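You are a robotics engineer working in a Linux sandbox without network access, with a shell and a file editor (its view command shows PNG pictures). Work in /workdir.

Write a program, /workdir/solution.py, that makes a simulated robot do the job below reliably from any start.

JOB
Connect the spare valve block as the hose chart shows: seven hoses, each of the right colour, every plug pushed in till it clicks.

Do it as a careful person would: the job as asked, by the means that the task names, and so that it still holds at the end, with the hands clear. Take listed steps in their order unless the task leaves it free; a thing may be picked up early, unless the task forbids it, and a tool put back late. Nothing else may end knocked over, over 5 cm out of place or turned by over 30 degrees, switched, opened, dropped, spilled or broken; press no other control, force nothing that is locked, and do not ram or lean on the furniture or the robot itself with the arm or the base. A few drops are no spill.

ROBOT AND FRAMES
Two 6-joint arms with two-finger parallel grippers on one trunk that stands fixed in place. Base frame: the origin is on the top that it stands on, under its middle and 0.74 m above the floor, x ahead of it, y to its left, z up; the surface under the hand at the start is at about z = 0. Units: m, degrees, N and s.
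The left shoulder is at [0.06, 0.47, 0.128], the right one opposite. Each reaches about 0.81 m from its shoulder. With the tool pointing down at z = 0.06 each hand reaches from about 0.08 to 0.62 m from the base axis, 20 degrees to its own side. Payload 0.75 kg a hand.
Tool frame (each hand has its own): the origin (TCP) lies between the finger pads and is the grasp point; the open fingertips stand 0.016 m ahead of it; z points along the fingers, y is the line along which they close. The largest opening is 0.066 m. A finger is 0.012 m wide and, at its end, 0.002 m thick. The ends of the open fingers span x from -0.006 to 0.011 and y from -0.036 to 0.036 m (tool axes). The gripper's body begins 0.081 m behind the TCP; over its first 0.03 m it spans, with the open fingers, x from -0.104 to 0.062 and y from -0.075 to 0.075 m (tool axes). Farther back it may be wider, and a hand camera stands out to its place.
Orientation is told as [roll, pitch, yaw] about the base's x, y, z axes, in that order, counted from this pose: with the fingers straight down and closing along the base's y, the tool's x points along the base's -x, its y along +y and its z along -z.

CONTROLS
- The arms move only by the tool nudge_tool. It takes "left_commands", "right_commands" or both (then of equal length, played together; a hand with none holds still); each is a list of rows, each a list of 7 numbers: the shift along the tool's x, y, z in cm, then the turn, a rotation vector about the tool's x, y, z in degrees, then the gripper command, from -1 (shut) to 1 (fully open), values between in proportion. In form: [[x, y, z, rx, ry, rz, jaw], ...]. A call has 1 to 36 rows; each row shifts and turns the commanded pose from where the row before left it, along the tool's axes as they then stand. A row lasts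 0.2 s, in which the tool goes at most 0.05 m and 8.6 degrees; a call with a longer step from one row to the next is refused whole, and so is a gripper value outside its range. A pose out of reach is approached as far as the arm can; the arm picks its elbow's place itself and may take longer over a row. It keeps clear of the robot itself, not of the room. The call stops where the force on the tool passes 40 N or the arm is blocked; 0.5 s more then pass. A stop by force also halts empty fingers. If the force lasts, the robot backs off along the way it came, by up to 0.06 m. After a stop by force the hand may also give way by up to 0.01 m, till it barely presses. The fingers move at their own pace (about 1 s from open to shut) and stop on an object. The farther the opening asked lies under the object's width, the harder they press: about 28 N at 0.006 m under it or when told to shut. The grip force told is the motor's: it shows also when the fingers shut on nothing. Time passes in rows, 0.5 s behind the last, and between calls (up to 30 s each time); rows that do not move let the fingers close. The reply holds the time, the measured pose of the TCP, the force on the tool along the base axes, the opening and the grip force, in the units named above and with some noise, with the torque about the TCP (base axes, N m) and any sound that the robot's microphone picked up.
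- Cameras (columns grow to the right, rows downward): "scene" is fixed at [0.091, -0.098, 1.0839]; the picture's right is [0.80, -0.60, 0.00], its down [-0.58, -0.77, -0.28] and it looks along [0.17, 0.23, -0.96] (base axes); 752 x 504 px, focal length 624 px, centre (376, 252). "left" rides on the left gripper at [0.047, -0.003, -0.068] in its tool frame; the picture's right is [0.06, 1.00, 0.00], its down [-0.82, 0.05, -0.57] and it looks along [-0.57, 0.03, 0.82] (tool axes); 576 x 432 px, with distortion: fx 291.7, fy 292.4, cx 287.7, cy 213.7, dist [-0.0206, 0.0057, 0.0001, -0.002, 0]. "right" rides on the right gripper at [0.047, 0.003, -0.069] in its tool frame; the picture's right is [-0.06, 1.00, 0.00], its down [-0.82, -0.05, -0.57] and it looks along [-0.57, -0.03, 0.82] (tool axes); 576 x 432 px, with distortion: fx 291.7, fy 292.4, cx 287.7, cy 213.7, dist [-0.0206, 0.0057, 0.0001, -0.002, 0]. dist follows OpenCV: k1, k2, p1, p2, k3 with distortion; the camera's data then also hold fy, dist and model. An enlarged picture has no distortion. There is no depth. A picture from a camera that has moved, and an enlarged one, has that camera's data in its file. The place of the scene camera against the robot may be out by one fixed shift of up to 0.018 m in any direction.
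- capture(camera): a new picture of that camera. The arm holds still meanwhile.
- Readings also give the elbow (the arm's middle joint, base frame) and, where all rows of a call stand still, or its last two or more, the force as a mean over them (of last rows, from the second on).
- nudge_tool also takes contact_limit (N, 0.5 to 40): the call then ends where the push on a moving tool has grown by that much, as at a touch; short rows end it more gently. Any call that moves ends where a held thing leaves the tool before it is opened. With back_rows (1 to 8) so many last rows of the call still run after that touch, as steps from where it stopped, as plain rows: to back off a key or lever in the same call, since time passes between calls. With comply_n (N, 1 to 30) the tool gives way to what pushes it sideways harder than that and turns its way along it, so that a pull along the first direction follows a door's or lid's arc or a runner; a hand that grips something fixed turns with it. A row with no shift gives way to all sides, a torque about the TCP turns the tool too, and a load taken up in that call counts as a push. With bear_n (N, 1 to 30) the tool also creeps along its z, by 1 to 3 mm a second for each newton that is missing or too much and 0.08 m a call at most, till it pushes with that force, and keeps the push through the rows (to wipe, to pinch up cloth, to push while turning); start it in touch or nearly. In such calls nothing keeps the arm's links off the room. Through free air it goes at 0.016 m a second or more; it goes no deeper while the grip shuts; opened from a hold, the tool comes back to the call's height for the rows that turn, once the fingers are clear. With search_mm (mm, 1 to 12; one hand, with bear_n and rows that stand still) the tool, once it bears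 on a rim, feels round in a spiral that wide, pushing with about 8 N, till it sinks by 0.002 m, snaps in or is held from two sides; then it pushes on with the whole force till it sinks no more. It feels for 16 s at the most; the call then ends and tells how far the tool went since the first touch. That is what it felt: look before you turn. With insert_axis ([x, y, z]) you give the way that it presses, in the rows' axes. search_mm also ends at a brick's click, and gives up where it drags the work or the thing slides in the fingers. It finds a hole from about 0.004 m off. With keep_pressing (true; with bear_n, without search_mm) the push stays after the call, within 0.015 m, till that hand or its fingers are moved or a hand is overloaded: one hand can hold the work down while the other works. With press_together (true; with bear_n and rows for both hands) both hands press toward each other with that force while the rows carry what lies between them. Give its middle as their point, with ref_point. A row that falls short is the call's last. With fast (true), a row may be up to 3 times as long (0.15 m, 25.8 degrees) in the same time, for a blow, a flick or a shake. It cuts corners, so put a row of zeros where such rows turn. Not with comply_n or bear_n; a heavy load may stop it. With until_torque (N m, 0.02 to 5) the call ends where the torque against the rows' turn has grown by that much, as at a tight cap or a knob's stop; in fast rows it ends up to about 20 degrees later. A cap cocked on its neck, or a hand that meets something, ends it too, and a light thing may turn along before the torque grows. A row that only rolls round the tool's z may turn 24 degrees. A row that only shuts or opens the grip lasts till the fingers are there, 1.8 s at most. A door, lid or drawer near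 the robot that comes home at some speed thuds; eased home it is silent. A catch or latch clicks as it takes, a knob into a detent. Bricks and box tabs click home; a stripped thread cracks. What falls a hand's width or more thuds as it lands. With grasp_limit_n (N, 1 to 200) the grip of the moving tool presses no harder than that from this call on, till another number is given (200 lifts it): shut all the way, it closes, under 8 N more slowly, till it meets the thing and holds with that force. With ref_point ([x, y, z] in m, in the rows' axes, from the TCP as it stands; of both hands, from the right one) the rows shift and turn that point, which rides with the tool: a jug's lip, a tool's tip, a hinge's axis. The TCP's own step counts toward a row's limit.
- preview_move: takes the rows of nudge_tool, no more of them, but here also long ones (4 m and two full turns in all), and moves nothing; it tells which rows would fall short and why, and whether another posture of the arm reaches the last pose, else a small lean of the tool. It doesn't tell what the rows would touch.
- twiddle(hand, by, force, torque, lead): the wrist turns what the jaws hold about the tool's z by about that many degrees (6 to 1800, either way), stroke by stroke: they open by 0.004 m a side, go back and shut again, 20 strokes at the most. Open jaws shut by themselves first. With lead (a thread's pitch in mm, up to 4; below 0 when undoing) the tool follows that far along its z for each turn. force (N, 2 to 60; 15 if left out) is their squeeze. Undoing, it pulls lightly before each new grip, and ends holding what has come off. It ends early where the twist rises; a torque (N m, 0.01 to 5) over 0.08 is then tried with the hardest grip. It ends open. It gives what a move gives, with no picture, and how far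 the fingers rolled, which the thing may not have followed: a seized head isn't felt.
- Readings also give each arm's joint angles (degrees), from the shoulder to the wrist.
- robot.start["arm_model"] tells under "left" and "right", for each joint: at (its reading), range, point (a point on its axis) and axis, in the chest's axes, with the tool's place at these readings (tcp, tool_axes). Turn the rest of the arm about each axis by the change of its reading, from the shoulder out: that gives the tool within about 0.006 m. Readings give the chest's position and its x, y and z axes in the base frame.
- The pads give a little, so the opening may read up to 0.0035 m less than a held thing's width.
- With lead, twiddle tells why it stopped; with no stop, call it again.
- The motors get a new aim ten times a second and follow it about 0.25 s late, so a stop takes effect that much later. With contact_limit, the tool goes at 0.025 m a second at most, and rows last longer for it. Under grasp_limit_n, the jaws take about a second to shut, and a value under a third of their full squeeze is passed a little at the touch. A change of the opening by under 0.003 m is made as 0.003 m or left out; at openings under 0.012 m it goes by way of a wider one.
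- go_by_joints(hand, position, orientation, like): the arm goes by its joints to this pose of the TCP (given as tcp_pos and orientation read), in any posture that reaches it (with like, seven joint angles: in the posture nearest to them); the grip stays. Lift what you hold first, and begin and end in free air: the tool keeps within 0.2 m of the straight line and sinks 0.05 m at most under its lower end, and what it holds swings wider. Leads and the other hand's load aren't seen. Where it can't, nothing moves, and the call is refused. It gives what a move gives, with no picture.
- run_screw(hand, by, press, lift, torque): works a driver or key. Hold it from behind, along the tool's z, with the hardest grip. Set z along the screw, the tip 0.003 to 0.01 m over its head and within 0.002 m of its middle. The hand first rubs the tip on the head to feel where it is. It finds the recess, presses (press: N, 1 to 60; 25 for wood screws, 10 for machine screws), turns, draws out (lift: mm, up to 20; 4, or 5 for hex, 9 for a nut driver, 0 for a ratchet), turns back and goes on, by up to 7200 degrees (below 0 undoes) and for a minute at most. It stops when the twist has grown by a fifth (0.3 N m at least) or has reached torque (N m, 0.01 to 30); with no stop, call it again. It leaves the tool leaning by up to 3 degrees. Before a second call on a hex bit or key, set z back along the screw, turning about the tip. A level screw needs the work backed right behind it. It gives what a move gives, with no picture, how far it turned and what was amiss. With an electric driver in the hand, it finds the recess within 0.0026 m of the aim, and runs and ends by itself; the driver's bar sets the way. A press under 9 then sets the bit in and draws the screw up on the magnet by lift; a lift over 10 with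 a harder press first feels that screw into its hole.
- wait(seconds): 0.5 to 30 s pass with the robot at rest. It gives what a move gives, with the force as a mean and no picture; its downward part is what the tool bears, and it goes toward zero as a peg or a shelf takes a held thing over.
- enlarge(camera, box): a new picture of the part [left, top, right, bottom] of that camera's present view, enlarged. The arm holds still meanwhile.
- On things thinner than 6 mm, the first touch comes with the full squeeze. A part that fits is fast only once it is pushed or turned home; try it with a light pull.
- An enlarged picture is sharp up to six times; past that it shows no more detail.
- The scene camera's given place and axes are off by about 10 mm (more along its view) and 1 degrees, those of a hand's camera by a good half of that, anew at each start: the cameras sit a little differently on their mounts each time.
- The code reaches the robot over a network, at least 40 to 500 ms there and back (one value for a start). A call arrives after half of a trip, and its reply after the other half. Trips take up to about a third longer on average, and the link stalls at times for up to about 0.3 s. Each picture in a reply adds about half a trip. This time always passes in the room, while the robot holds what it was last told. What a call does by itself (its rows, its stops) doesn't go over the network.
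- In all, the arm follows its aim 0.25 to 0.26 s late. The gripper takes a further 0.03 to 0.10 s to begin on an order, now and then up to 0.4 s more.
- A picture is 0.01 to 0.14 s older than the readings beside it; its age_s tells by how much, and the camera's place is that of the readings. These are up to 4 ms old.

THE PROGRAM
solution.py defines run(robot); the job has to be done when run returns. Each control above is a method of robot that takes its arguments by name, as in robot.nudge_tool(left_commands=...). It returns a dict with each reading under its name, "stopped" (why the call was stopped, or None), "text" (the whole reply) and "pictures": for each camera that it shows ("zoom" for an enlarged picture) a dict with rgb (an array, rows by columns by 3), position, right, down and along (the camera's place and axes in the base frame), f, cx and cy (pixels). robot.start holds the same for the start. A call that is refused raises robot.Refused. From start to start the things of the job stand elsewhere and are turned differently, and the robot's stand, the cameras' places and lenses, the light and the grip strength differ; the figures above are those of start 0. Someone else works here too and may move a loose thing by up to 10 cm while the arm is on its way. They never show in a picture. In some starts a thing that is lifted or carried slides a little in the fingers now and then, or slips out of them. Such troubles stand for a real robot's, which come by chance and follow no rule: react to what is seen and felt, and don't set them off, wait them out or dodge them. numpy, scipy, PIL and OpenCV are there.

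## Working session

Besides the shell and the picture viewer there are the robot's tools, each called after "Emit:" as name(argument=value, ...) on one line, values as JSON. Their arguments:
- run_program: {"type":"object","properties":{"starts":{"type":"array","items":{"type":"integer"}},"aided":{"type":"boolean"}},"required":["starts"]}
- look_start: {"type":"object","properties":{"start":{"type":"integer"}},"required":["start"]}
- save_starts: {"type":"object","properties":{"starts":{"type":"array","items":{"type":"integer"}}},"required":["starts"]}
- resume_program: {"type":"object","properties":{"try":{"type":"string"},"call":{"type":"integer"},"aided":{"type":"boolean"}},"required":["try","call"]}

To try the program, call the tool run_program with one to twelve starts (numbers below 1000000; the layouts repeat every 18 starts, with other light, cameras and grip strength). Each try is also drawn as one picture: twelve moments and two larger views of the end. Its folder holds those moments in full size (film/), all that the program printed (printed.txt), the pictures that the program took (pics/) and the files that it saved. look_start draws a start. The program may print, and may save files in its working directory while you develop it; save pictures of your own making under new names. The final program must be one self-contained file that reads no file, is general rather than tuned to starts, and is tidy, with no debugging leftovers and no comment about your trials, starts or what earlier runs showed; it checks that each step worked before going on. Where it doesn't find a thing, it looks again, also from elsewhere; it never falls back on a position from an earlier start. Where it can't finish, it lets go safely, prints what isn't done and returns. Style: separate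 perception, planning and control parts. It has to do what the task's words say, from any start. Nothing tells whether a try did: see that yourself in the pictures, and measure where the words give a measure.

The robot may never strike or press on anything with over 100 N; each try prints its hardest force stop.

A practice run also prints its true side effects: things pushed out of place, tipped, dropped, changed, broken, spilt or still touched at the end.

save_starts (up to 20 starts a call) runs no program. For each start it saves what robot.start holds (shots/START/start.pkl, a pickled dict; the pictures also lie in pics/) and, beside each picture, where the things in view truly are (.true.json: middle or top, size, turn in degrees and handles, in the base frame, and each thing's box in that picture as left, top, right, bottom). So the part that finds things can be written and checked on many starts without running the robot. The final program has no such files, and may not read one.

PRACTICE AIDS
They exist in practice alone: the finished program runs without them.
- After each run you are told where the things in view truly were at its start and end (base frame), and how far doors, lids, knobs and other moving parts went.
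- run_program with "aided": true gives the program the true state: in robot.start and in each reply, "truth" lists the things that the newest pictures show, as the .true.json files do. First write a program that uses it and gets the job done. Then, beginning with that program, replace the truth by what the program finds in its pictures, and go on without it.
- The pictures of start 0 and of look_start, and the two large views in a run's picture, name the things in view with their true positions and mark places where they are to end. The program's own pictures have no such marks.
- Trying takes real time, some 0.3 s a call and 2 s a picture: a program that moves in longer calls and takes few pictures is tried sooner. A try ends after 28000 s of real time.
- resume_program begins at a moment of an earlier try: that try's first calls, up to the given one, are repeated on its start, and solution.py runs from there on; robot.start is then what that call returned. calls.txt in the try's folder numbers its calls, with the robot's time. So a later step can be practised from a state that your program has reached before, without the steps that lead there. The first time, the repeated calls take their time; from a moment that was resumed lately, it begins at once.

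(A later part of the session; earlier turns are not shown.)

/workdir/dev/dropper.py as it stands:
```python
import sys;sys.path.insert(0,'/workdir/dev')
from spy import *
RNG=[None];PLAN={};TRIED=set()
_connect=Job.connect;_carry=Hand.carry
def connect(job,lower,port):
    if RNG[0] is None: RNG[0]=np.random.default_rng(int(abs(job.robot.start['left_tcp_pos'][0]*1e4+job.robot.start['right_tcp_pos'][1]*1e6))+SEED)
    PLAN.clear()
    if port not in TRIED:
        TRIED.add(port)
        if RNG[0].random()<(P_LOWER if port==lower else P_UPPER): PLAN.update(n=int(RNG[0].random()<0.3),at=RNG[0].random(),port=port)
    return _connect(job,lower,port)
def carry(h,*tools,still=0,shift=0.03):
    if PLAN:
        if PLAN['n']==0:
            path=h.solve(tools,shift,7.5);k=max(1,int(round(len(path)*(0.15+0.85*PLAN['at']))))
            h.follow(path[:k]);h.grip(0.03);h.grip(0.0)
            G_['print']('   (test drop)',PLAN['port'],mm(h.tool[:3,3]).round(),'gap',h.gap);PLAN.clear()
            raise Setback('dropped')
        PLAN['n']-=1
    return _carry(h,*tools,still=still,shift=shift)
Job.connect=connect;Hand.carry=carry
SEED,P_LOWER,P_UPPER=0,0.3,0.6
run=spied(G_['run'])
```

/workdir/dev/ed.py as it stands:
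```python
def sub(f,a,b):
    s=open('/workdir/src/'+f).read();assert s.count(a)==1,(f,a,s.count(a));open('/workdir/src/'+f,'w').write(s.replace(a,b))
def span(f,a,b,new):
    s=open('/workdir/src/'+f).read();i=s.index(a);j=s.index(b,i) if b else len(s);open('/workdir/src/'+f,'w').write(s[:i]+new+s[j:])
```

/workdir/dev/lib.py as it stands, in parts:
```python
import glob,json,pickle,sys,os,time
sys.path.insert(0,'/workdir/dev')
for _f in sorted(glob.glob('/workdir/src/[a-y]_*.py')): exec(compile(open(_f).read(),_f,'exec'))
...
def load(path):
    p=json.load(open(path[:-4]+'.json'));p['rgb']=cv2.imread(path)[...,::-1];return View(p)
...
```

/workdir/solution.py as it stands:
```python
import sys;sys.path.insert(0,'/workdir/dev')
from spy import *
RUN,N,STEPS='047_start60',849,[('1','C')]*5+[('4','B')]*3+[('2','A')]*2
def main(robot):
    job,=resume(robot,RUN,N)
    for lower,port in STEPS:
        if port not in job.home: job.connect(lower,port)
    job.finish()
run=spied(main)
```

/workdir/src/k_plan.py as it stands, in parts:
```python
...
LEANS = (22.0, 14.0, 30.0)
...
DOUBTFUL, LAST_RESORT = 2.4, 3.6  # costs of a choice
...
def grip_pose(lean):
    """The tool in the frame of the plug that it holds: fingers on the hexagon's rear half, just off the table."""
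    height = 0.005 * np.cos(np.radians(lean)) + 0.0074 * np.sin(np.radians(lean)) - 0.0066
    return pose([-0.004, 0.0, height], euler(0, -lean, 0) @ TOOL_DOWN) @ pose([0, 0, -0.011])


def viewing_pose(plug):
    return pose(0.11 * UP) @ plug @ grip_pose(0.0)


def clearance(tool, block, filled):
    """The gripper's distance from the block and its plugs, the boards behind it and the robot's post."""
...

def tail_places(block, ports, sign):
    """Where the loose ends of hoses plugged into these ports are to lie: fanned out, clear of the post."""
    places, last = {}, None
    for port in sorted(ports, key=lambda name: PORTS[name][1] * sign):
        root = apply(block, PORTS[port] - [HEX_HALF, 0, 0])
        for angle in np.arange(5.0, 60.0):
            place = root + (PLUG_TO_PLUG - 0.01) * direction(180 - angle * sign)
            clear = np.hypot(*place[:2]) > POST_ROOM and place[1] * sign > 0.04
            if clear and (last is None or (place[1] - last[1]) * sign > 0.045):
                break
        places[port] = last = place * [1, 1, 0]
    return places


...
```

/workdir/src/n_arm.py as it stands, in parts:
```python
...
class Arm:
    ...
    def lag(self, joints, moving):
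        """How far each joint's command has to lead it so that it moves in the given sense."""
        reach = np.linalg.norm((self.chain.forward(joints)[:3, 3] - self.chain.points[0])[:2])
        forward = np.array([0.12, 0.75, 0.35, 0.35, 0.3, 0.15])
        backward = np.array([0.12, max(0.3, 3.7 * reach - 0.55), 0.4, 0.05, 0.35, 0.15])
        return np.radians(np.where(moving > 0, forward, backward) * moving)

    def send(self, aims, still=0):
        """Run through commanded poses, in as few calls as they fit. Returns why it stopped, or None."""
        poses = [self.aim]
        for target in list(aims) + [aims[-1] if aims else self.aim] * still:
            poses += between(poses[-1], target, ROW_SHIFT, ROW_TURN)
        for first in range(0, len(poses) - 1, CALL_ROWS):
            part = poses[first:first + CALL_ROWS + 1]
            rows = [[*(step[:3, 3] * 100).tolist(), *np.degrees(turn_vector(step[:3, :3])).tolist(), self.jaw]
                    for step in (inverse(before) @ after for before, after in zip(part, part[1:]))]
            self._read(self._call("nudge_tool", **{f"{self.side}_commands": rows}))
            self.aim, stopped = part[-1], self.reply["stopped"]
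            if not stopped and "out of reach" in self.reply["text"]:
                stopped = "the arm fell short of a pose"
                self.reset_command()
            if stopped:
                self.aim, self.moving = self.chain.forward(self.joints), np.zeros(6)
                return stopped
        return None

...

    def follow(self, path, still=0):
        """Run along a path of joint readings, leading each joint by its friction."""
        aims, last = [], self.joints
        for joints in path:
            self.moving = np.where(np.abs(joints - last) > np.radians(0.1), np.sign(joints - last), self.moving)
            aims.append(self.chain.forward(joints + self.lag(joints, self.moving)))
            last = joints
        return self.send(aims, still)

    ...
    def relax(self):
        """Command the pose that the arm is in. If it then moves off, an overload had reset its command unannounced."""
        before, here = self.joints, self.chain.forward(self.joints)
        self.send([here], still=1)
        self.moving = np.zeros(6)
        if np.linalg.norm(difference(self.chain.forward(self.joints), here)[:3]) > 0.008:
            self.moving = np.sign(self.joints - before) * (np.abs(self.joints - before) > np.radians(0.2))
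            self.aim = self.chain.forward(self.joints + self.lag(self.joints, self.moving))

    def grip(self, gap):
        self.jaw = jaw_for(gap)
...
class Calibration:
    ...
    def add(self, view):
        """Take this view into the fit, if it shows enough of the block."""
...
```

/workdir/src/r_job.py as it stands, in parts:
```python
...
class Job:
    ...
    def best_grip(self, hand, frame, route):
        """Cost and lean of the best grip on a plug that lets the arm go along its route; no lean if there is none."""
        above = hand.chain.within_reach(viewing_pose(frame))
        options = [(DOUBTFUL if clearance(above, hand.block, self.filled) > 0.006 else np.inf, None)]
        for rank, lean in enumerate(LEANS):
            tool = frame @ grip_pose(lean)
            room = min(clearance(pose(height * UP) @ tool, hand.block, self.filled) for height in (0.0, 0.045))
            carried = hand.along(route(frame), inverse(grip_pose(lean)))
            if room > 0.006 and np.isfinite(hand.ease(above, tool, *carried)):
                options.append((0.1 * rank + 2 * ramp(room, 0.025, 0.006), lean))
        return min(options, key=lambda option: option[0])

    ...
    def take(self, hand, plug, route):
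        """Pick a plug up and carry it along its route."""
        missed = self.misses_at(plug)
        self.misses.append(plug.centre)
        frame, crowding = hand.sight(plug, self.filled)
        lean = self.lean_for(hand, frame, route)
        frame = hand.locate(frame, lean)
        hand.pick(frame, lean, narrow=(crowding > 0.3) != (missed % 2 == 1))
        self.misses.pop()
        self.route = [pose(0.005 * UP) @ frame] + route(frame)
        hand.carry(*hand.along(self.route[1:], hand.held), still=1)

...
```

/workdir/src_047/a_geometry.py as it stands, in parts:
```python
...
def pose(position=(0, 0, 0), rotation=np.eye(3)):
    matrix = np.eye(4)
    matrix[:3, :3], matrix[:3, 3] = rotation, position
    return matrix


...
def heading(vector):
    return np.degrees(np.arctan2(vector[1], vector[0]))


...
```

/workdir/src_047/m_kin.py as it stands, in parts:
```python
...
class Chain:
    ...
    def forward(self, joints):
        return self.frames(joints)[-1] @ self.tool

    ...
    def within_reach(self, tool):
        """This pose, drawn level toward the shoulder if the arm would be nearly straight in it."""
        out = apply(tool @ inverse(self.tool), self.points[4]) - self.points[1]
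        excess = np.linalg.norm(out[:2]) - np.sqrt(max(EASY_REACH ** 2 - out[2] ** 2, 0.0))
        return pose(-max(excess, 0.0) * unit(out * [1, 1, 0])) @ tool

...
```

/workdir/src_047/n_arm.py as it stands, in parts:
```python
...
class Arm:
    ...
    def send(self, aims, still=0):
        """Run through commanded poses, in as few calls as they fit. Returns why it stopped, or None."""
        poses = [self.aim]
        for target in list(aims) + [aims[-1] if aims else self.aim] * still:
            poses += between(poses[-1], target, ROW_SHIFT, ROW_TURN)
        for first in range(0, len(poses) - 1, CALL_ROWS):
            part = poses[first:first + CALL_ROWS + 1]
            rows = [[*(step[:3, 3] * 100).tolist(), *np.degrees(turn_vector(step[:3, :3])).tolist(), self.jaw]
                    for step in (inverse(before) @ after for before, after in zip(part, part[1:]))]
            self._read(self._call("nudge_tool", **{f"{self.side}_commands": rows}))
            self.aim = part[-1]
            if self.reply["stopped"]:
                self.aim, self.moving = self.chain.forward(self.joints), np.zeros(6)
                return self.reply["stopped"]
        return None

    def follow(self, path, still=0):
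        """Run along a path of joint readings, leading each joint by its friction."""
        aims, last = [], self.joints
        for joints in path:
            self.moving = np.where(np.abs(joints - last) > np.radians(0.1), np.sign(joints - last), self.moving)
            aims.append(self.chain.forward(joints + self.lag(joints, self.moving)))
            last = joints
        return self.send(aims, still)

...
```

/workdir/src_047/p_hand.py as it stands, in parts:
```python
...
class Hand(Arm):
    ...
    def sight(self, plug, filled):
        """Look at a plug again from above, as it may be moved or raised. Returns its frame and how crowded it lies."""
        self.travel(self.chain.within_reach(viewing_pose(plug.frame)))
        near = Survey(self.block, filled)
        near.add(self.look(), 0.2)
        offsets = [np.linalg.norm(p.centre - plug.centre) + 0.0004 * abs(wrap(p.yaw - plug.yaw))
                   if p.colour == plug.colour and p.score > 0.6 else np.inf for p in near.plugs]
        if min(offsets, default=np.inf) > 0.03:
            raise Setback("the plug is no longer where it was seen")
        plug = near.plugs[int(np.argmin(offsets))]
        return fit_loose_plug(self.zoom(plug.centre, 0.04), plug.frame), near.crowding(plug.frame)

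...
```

View /workdir/v/a.png

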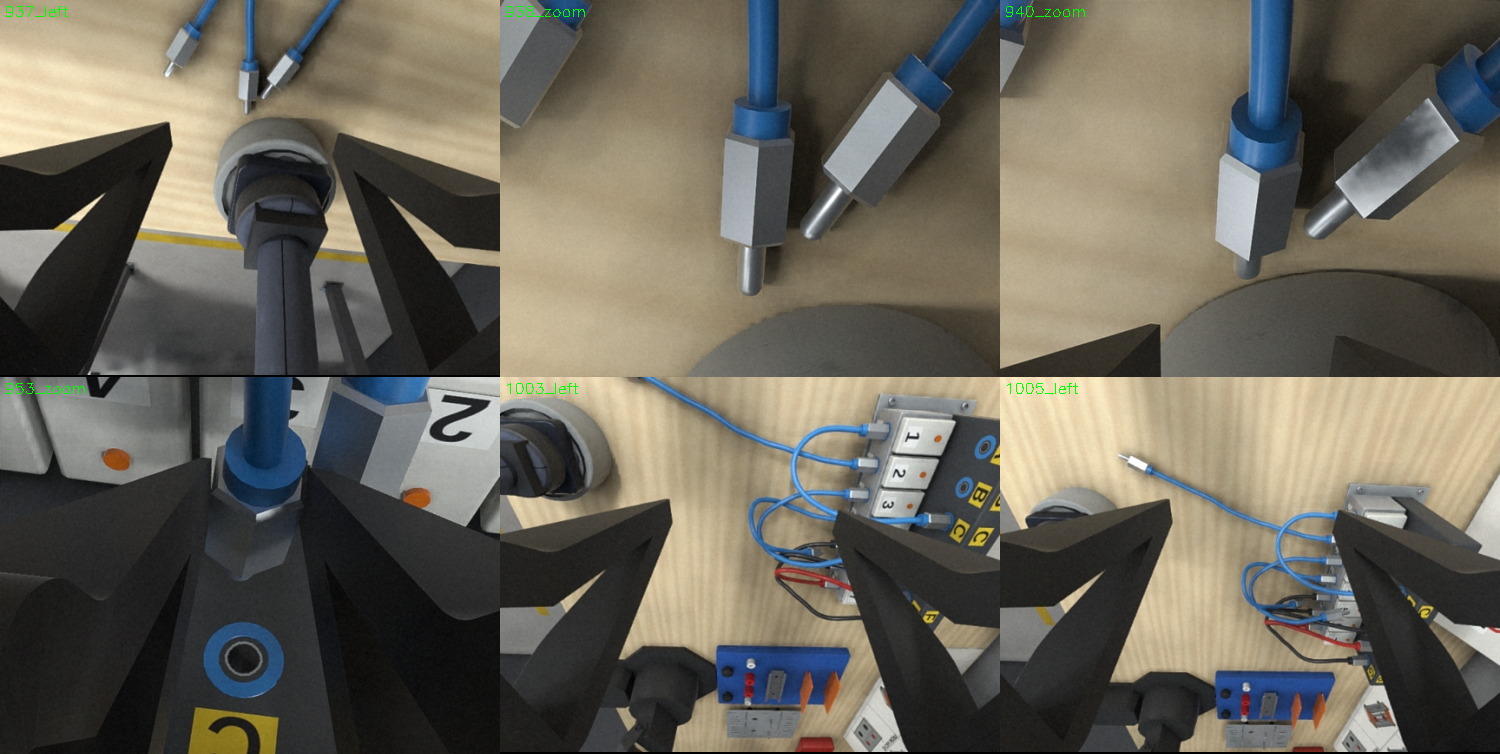

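```bash
cd /workdir/dev; cat > /tmp/e3.py <<'EOF'
import sys;sys.path.insert(0,'/workdir/dev')
from ed import *
span('n_arm.py','            self.aim, stopped = part[-1]','    def follow(','''            self.aim = part[-1]
            if self.reply["stopped"]:
                self.aim, self.moving = self.chain.forward(self.joints), np.zeros(6)
                return self.reply["stopped"]
            if "out of reach" in self.reply["text"]:
                self.estimate_aim()
                return "the arm fell short of a pose"
        return None

    def estimate_aim(self):
        """Work the commanded pose out from the readings, after the robot has changed it by itself."""
        self.aim = self.chain.forward(self.joints + self.lag(self.joints, self.moving))

''')
sub('n_arm.py','''            self.aim = self.chain.forward(self.joints + self.lag(self.joints, self.moving))

    def grip''','''            self.estimate_aim()

    def grip''')
sub('k_plan.py','''def viewing_pose(plug):
    return pose(0.11 * UP) @ plug @ grip_pose(0.0)


''','')
sub('k_plan.py','''def tail_places(''','''def viewing_pose(plug, block, filled):
    """A tool pose for looking down on a plug: above it, or as little behind it as there is room for."""
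    tools = [pose(0.11 * UP) @ plug @ pose([-back, 0, 0]) @ grip_pose(0.0) for back in (0.0, 0.03, 0.06, 0.09)]
    return max(tools, key=lambda tool: min(0.012, clearance(tool, block, filled)))


def tail_places(''')
sub('p_hand.py','viewing_pose(plug.frame)','viewing_pose(plug.frame, self.block, filled)')
sub('r_job.py','''        above = hand.chain.within_reach(viewing_pose(frame))
        options = [(DOUBTFUL if clearance(above, hand.block, self.filled) > 0.006 else np.inf, None)]
''','''        above = hand.chain.within_reach(viewing_pose(frame, hand.block, self.filled))
        if clearance(above, hand.block, self.filled) < 0.006:
            return np.inf, None
        options = [(DOUBTFUL, None)]
''')
sub('r_job.py','narrow=(crowding > 0.3) != (missed % 2 == 1))','narrow=crowding >= (0.3, 0.7, 0.0)[missed % 3])')
EOF
python /tmp/e3.py; cat > t27.py <<'EOF'
from lib import *
R=sum((pickle.load(open(f,'rb')) for f in ('/tmp/pa.pkl','/tmp/pb.pkl','/tmp/pc.pkl')),[])
import collections
C=collections.Counter();seen=set()
for r in R:
    for i,(F,c,s) in enumerate(r['plugs']):
        key=(r['run'],tuple((F[:2,3]/0.015).round()))
        if s<0.75 or key in seen: continue
        seen.add(key)
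        filled=set(r['roots'])
        room=max(min(clearance(pose(h*UP)@F@grip_pose(l),r['block'],filled) for h in (0,0.045)) for l in LEANS)
        V=viewing_pose(F,r['block'],filled);V0=pose(0.11*UP)@F@grip_pose(0.0)
        back=round(np.linalg.norm(V[:3,3]-V0[:3,3])*100);cl=clearance(V,r['block'],filled)
        C[(i in r['tails'].values(),bool(room>0.006),back,bool(cl>0.006))]+=1
        if room>0.006 and (cl<0.006 or back>3): print(r['run'],(F[:2,3]*1000).round(),round(heading(F[:3,0])),'room %.3f'%room,'back',back,'cl %.3f'%cl,'was %.3f'%clearance(V0,r['block'],filled))
for k in sorted(C): print(k,C[k])
EOF
python t27.py
```

```text
047_start53 [117.  18.] 172 room 0.040 back 6 cl 0.028 was -0.026
047_start53 [423. 226.] -8 room 0.043 back 6 cl 0.031 was -0.028
047_start54 [124.  46.] 180 room 0.051 back 6 cl 0.040 was -0.012
047_start54 [446. 282.] -8 room 0.029 back 6 cl 0.018 was -0.042
047_start54 [123.  35.] 180 room 0.049 back 6 cl 0.037 was -0.021
047_start55 [129.  22.] 172 room 0.051 back 6 cl 0.039 was -0.018
047_start55 [463. 202.] -45 room 0.010 back 9 cl 0.022 was -0.040
047_start55 [127.  23.] 172 room 0.049 back 6 cl 0.037 was -0.019
047_start56 [469. 274.] 7 room 0.008 back 9 cl 0.026 was -0.047
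047_start56 [129.  23.] 172 room 0.051 back 6 cl 0.039 was -0.017
047_start56 [463. 224.] 7 room 0.014 back 9 cl 0.032 was -0.047
047_start56 [ 467. -275.] -15 room 0.010 back 9 cl 0.028 was -0.048
047_start56 [127.  25.] 165 room 0.047 back 6 cl 0.037 was -0.002
047_start56 [128. -11.] -173 room 0.051 back 6 cl 0.040 was -0.020
047_start57 [436. 187.] -30 room 0.021 back 9 cl 0.037 was -0.042
047_start57 [104.  -5.] 180 room 0.030 back 6 cl 0.018 was -0.017
047_start58 [123.  46.] -173 room 0.053 back 6 cl 0.042 was -0.018
047_start59 [410. 313.] 15 room 0.007 back 9 cl 0.024 was -0.047
047_start59 [ 70. -68.] 158 room 0.016 back 9 cl 0.035 was -0.004
047_start60 [95. 16.] 158 room 0.012 back 9 cl 0.029 was 0.003
047_start60 [81. 32.] 180 room 0.007 back 9 cl 0.025 was -0.005
047_start63 [130.  19.] 172 room 0.052 back 6 cl 0.041 was -0.018
047_start63 [124.  20.] 172 room 0.047 back 6 cl 0.035 was -0.022
047_start63 [112. -61.] 180 room 0.045 back 6 cl 0.034 was 0.001
047_start63 [113.  28.] 165 room 0.033 back 6 cl 0.023 was -0.000
047_start63 [122.   6.] 172 room 0.047 back 6 cl 0.035 was -0.021
047_start63 [120.  42.] 180 room 0.047 back 6 cl 0.036 was -0.017
047_start64 [423. 214.] 15 room 0.050 back 6 cl 0.039 was -0.019
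047_start64 [ 448. -271.] -22 room 0.009 back 6 cl 0.018 was -0.037
047_start64 [ 431. -270.] -15 room 0.021 back 6 cl 0.021 was -0.037
038_start30 [124.  19.] 172 room 0.046 back 6 cl 0.035 was -0.023
038_start31 [129.  21.] 165 room 0.049 back 6 cl 0.038 was -0.006
038_start32 [120.  17.] 172 room 0.043 back 6 cl 0.031 was -0.027
038_start32 [128.  20.] 165 room 0.047 back 6 cl 0.036 was -0.007
038_start34 [123.  20.] 172 room 0.045 back 6 cl 0.033 was -0.023
038_start34 [ 423. -273.] 7 room 0.038 back 6 cl 0.027 was -0.033
038_start34 [109.  23.] 165 room 0.029 back 6 cl 0.018 was -0.003
038_start34 [107. -61.] 180 room 0.040 back 6 cl 0.030 was 0.002
038_start35 [120.  18.] 172 room 0.042 back 6 cl 0.031 was -0.027
038_start35 [121.  23.] 158 room 0.039 back 6 cl 0.030 was 0.009
038_start36 [446. 281.] -8 room 0.029 back 6 cl 0.018 was -0.042
038_start36 [123.  46.] 180 room 0.050 back 6 cl 0.039 was -0.013
038_start37 [463. 203.] -45 room 0.008 back 9 cl 0.021 was -0.042
038_start38 [467. 225.] 7 room 0.011 back 9 cl 0.029 was -0.048
038_start38 [471. 275.] 7 room 0.006 back 9 cl 0.025 was -0.048
038_start38 [ 466. -275.] -15 room 0.012 back 9 cl 0.030 was -0.047
038_start38 [129.  23.] 165 room 0.049 back 6 cl 0.038 was -0.004
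038_start39 [111.  23.] 165 room 0.031 back 6 cl 0.020 was -0.004
038_start39 [439. 187.] -30 room 0.019 back 9 cl 0.035 was -0.044
038_start39 [114.  22.] 165 room 0.033 back 6 cl 0.023 was -0.006
038_start41 [65. 64.] 150 room 0.017 back 6 cl 0.029 was -0.017
046_start52 [461. 233.] 7 room 0.007 back 9 cl 0.025 was -0.047
046_start52 [120.  16.] 172 room 0.042 back 6 cl 0.030 was -0.028
046_start52 [ 422. -274.] 0 room 0.042 back 6 cl 0.031 was -0.029
046_start52 [106. -61.] 180 room 0.039 back 6 cl 0.029 was 0.002
046_start52 [107.  22.] 165 room 0.027 back 6 cl 0.016 was -0.004
046_start52 [118.  47.] -173 room 0.048 back 6 cl 0.037 was -0.023
046_start54 [123.  46.] 180 room 0.050 back 6 cl 0.039 was -0.013
046_start54 [445. 282.] -8 room 0.030 back 6 cl 0.019 was -0.041
046_start55 [130.  17.] 172 room 0.052 back 6 cl 0.041 was -0.019
046_start55 [464. 201.] -45 room 0.008 back 9 cl 0.021 was -0.042
046_start55 [124.  38.] 172 room 0.048 back 6 cl 0.037 was -0.006
046_start56 [466. 224.] 7 room 0.012 back 9 cl 0.030 was -0.047
046_start56 [470. 274.] 7 room 0.007 back 9 cl 0.025 was -0.047
046_start56 [ 469. -275.] -15 room 0.008 back 9 cl 0.026 was -0.048
046_start56 [127.  27.] 165 room 0.047 back 6 cl 0.036 was -0.002
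046_start56 [ 28. -88.] 180 room 0.019 back 6 cl 0.033 was -0.017
046_start57 [109.  28.] 165 room 0.030 back 6 cl 0.020 was 0.001
046_start57 [438. 186.] -30 room 0.019 back 9 cl 0.035 was -0.044
046_start57 [104.  43.] 172 room 0.029 back 6 cl 0.019 was 0.002
046_start57 [108.  22.] 165 room 0.027 back 6 cl 0.017 was -0.004
046_start58 [129.  -5.] 165 room 0.052 back 6 cl 0.040 was -0.020
046_start58 [127.  -5.] 158 room 0.046 back 6 cl 0.035 was -0.016
046_start60 [95. 15.] 158 room 0.013 back 9 cl 0.030 was 0.003
046_start60 [99. 13.] 158 room 0.016 back 9 cl 0.033 was 0.006
046_start61 [128.  28.] 180 room 0.053 back 6 cl 0.042 was -0.018
046_start62 [117.   4.] 180 room 0.043 back 6 cl 0.031 was -0.026
046_start62 [125.   8.] 172 room 0.049 back 6 cl 0.037 was -0.021
046_start62 [ 19. -90.] 180 room 0.014 back 6 cl 0.025 was -0.014
046_start63 [127.  19.] 172 room 0.049 back 6 cl 0.037 was -0.021
046_start63 [128.  19.] 172 room 0.050 back 6 cl 0.039 was -0.020
046_start63 [112. -63.] 180 room 0.045 back 6 cl 0.035 was 0.003
046_start63 [123.  23.] 165 room 0.043 back 6 cl 0.032 was -0.005
046_start64 [ 446. -270.] -22 room 0.011 back 6 cl 0.020 was -0.035
046_start64 [425. 215.] 15 room 0.048 back 6 cl 0.037 was -0.022
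046_start64 [ 434. -271.] -15 room 0.019 back 6 cl 0.019 was -0.039
(False, False, 0, False) 1
(False, False, 0, True) 11
(False, False, 3, False) 19
(False, False, 6, False) 13
(False, False, 9, False) 75
(False, False, 9, True) 26
(False, True, 0, True) 348
(False, True, 3, True) 13
(False, True, 6, True) 14
(False, True, 9, True) 17
(True, False, 0, True) 1
(True, False, 9, True) 1
(True, True, 0, True) 330
(True, True, 3, True) 74
(True, True, 6, True) 50
(True, True, 9, True) 5
```

```bash
cd /workdir/dev; python - <<'EOF'
s=open('dropper.py').read()
s=s.replace("n=int(RNG[0].random()<0.3)","n=0").replace("k=max(1,int(round(len(path)*(0.15+0.85*PLAN['at']))))","k=min(len(path),3+int(PLAN['at']*9))").replace("0,0.3,0.6","1,0.25,0.55")
open('dropper.py','w').write(s)
EOF
cp dropper.py ../solution.py; cd ..; rm -f runs/02[0-9]_*/ck_*.pkl
```

```text
(no output)
```

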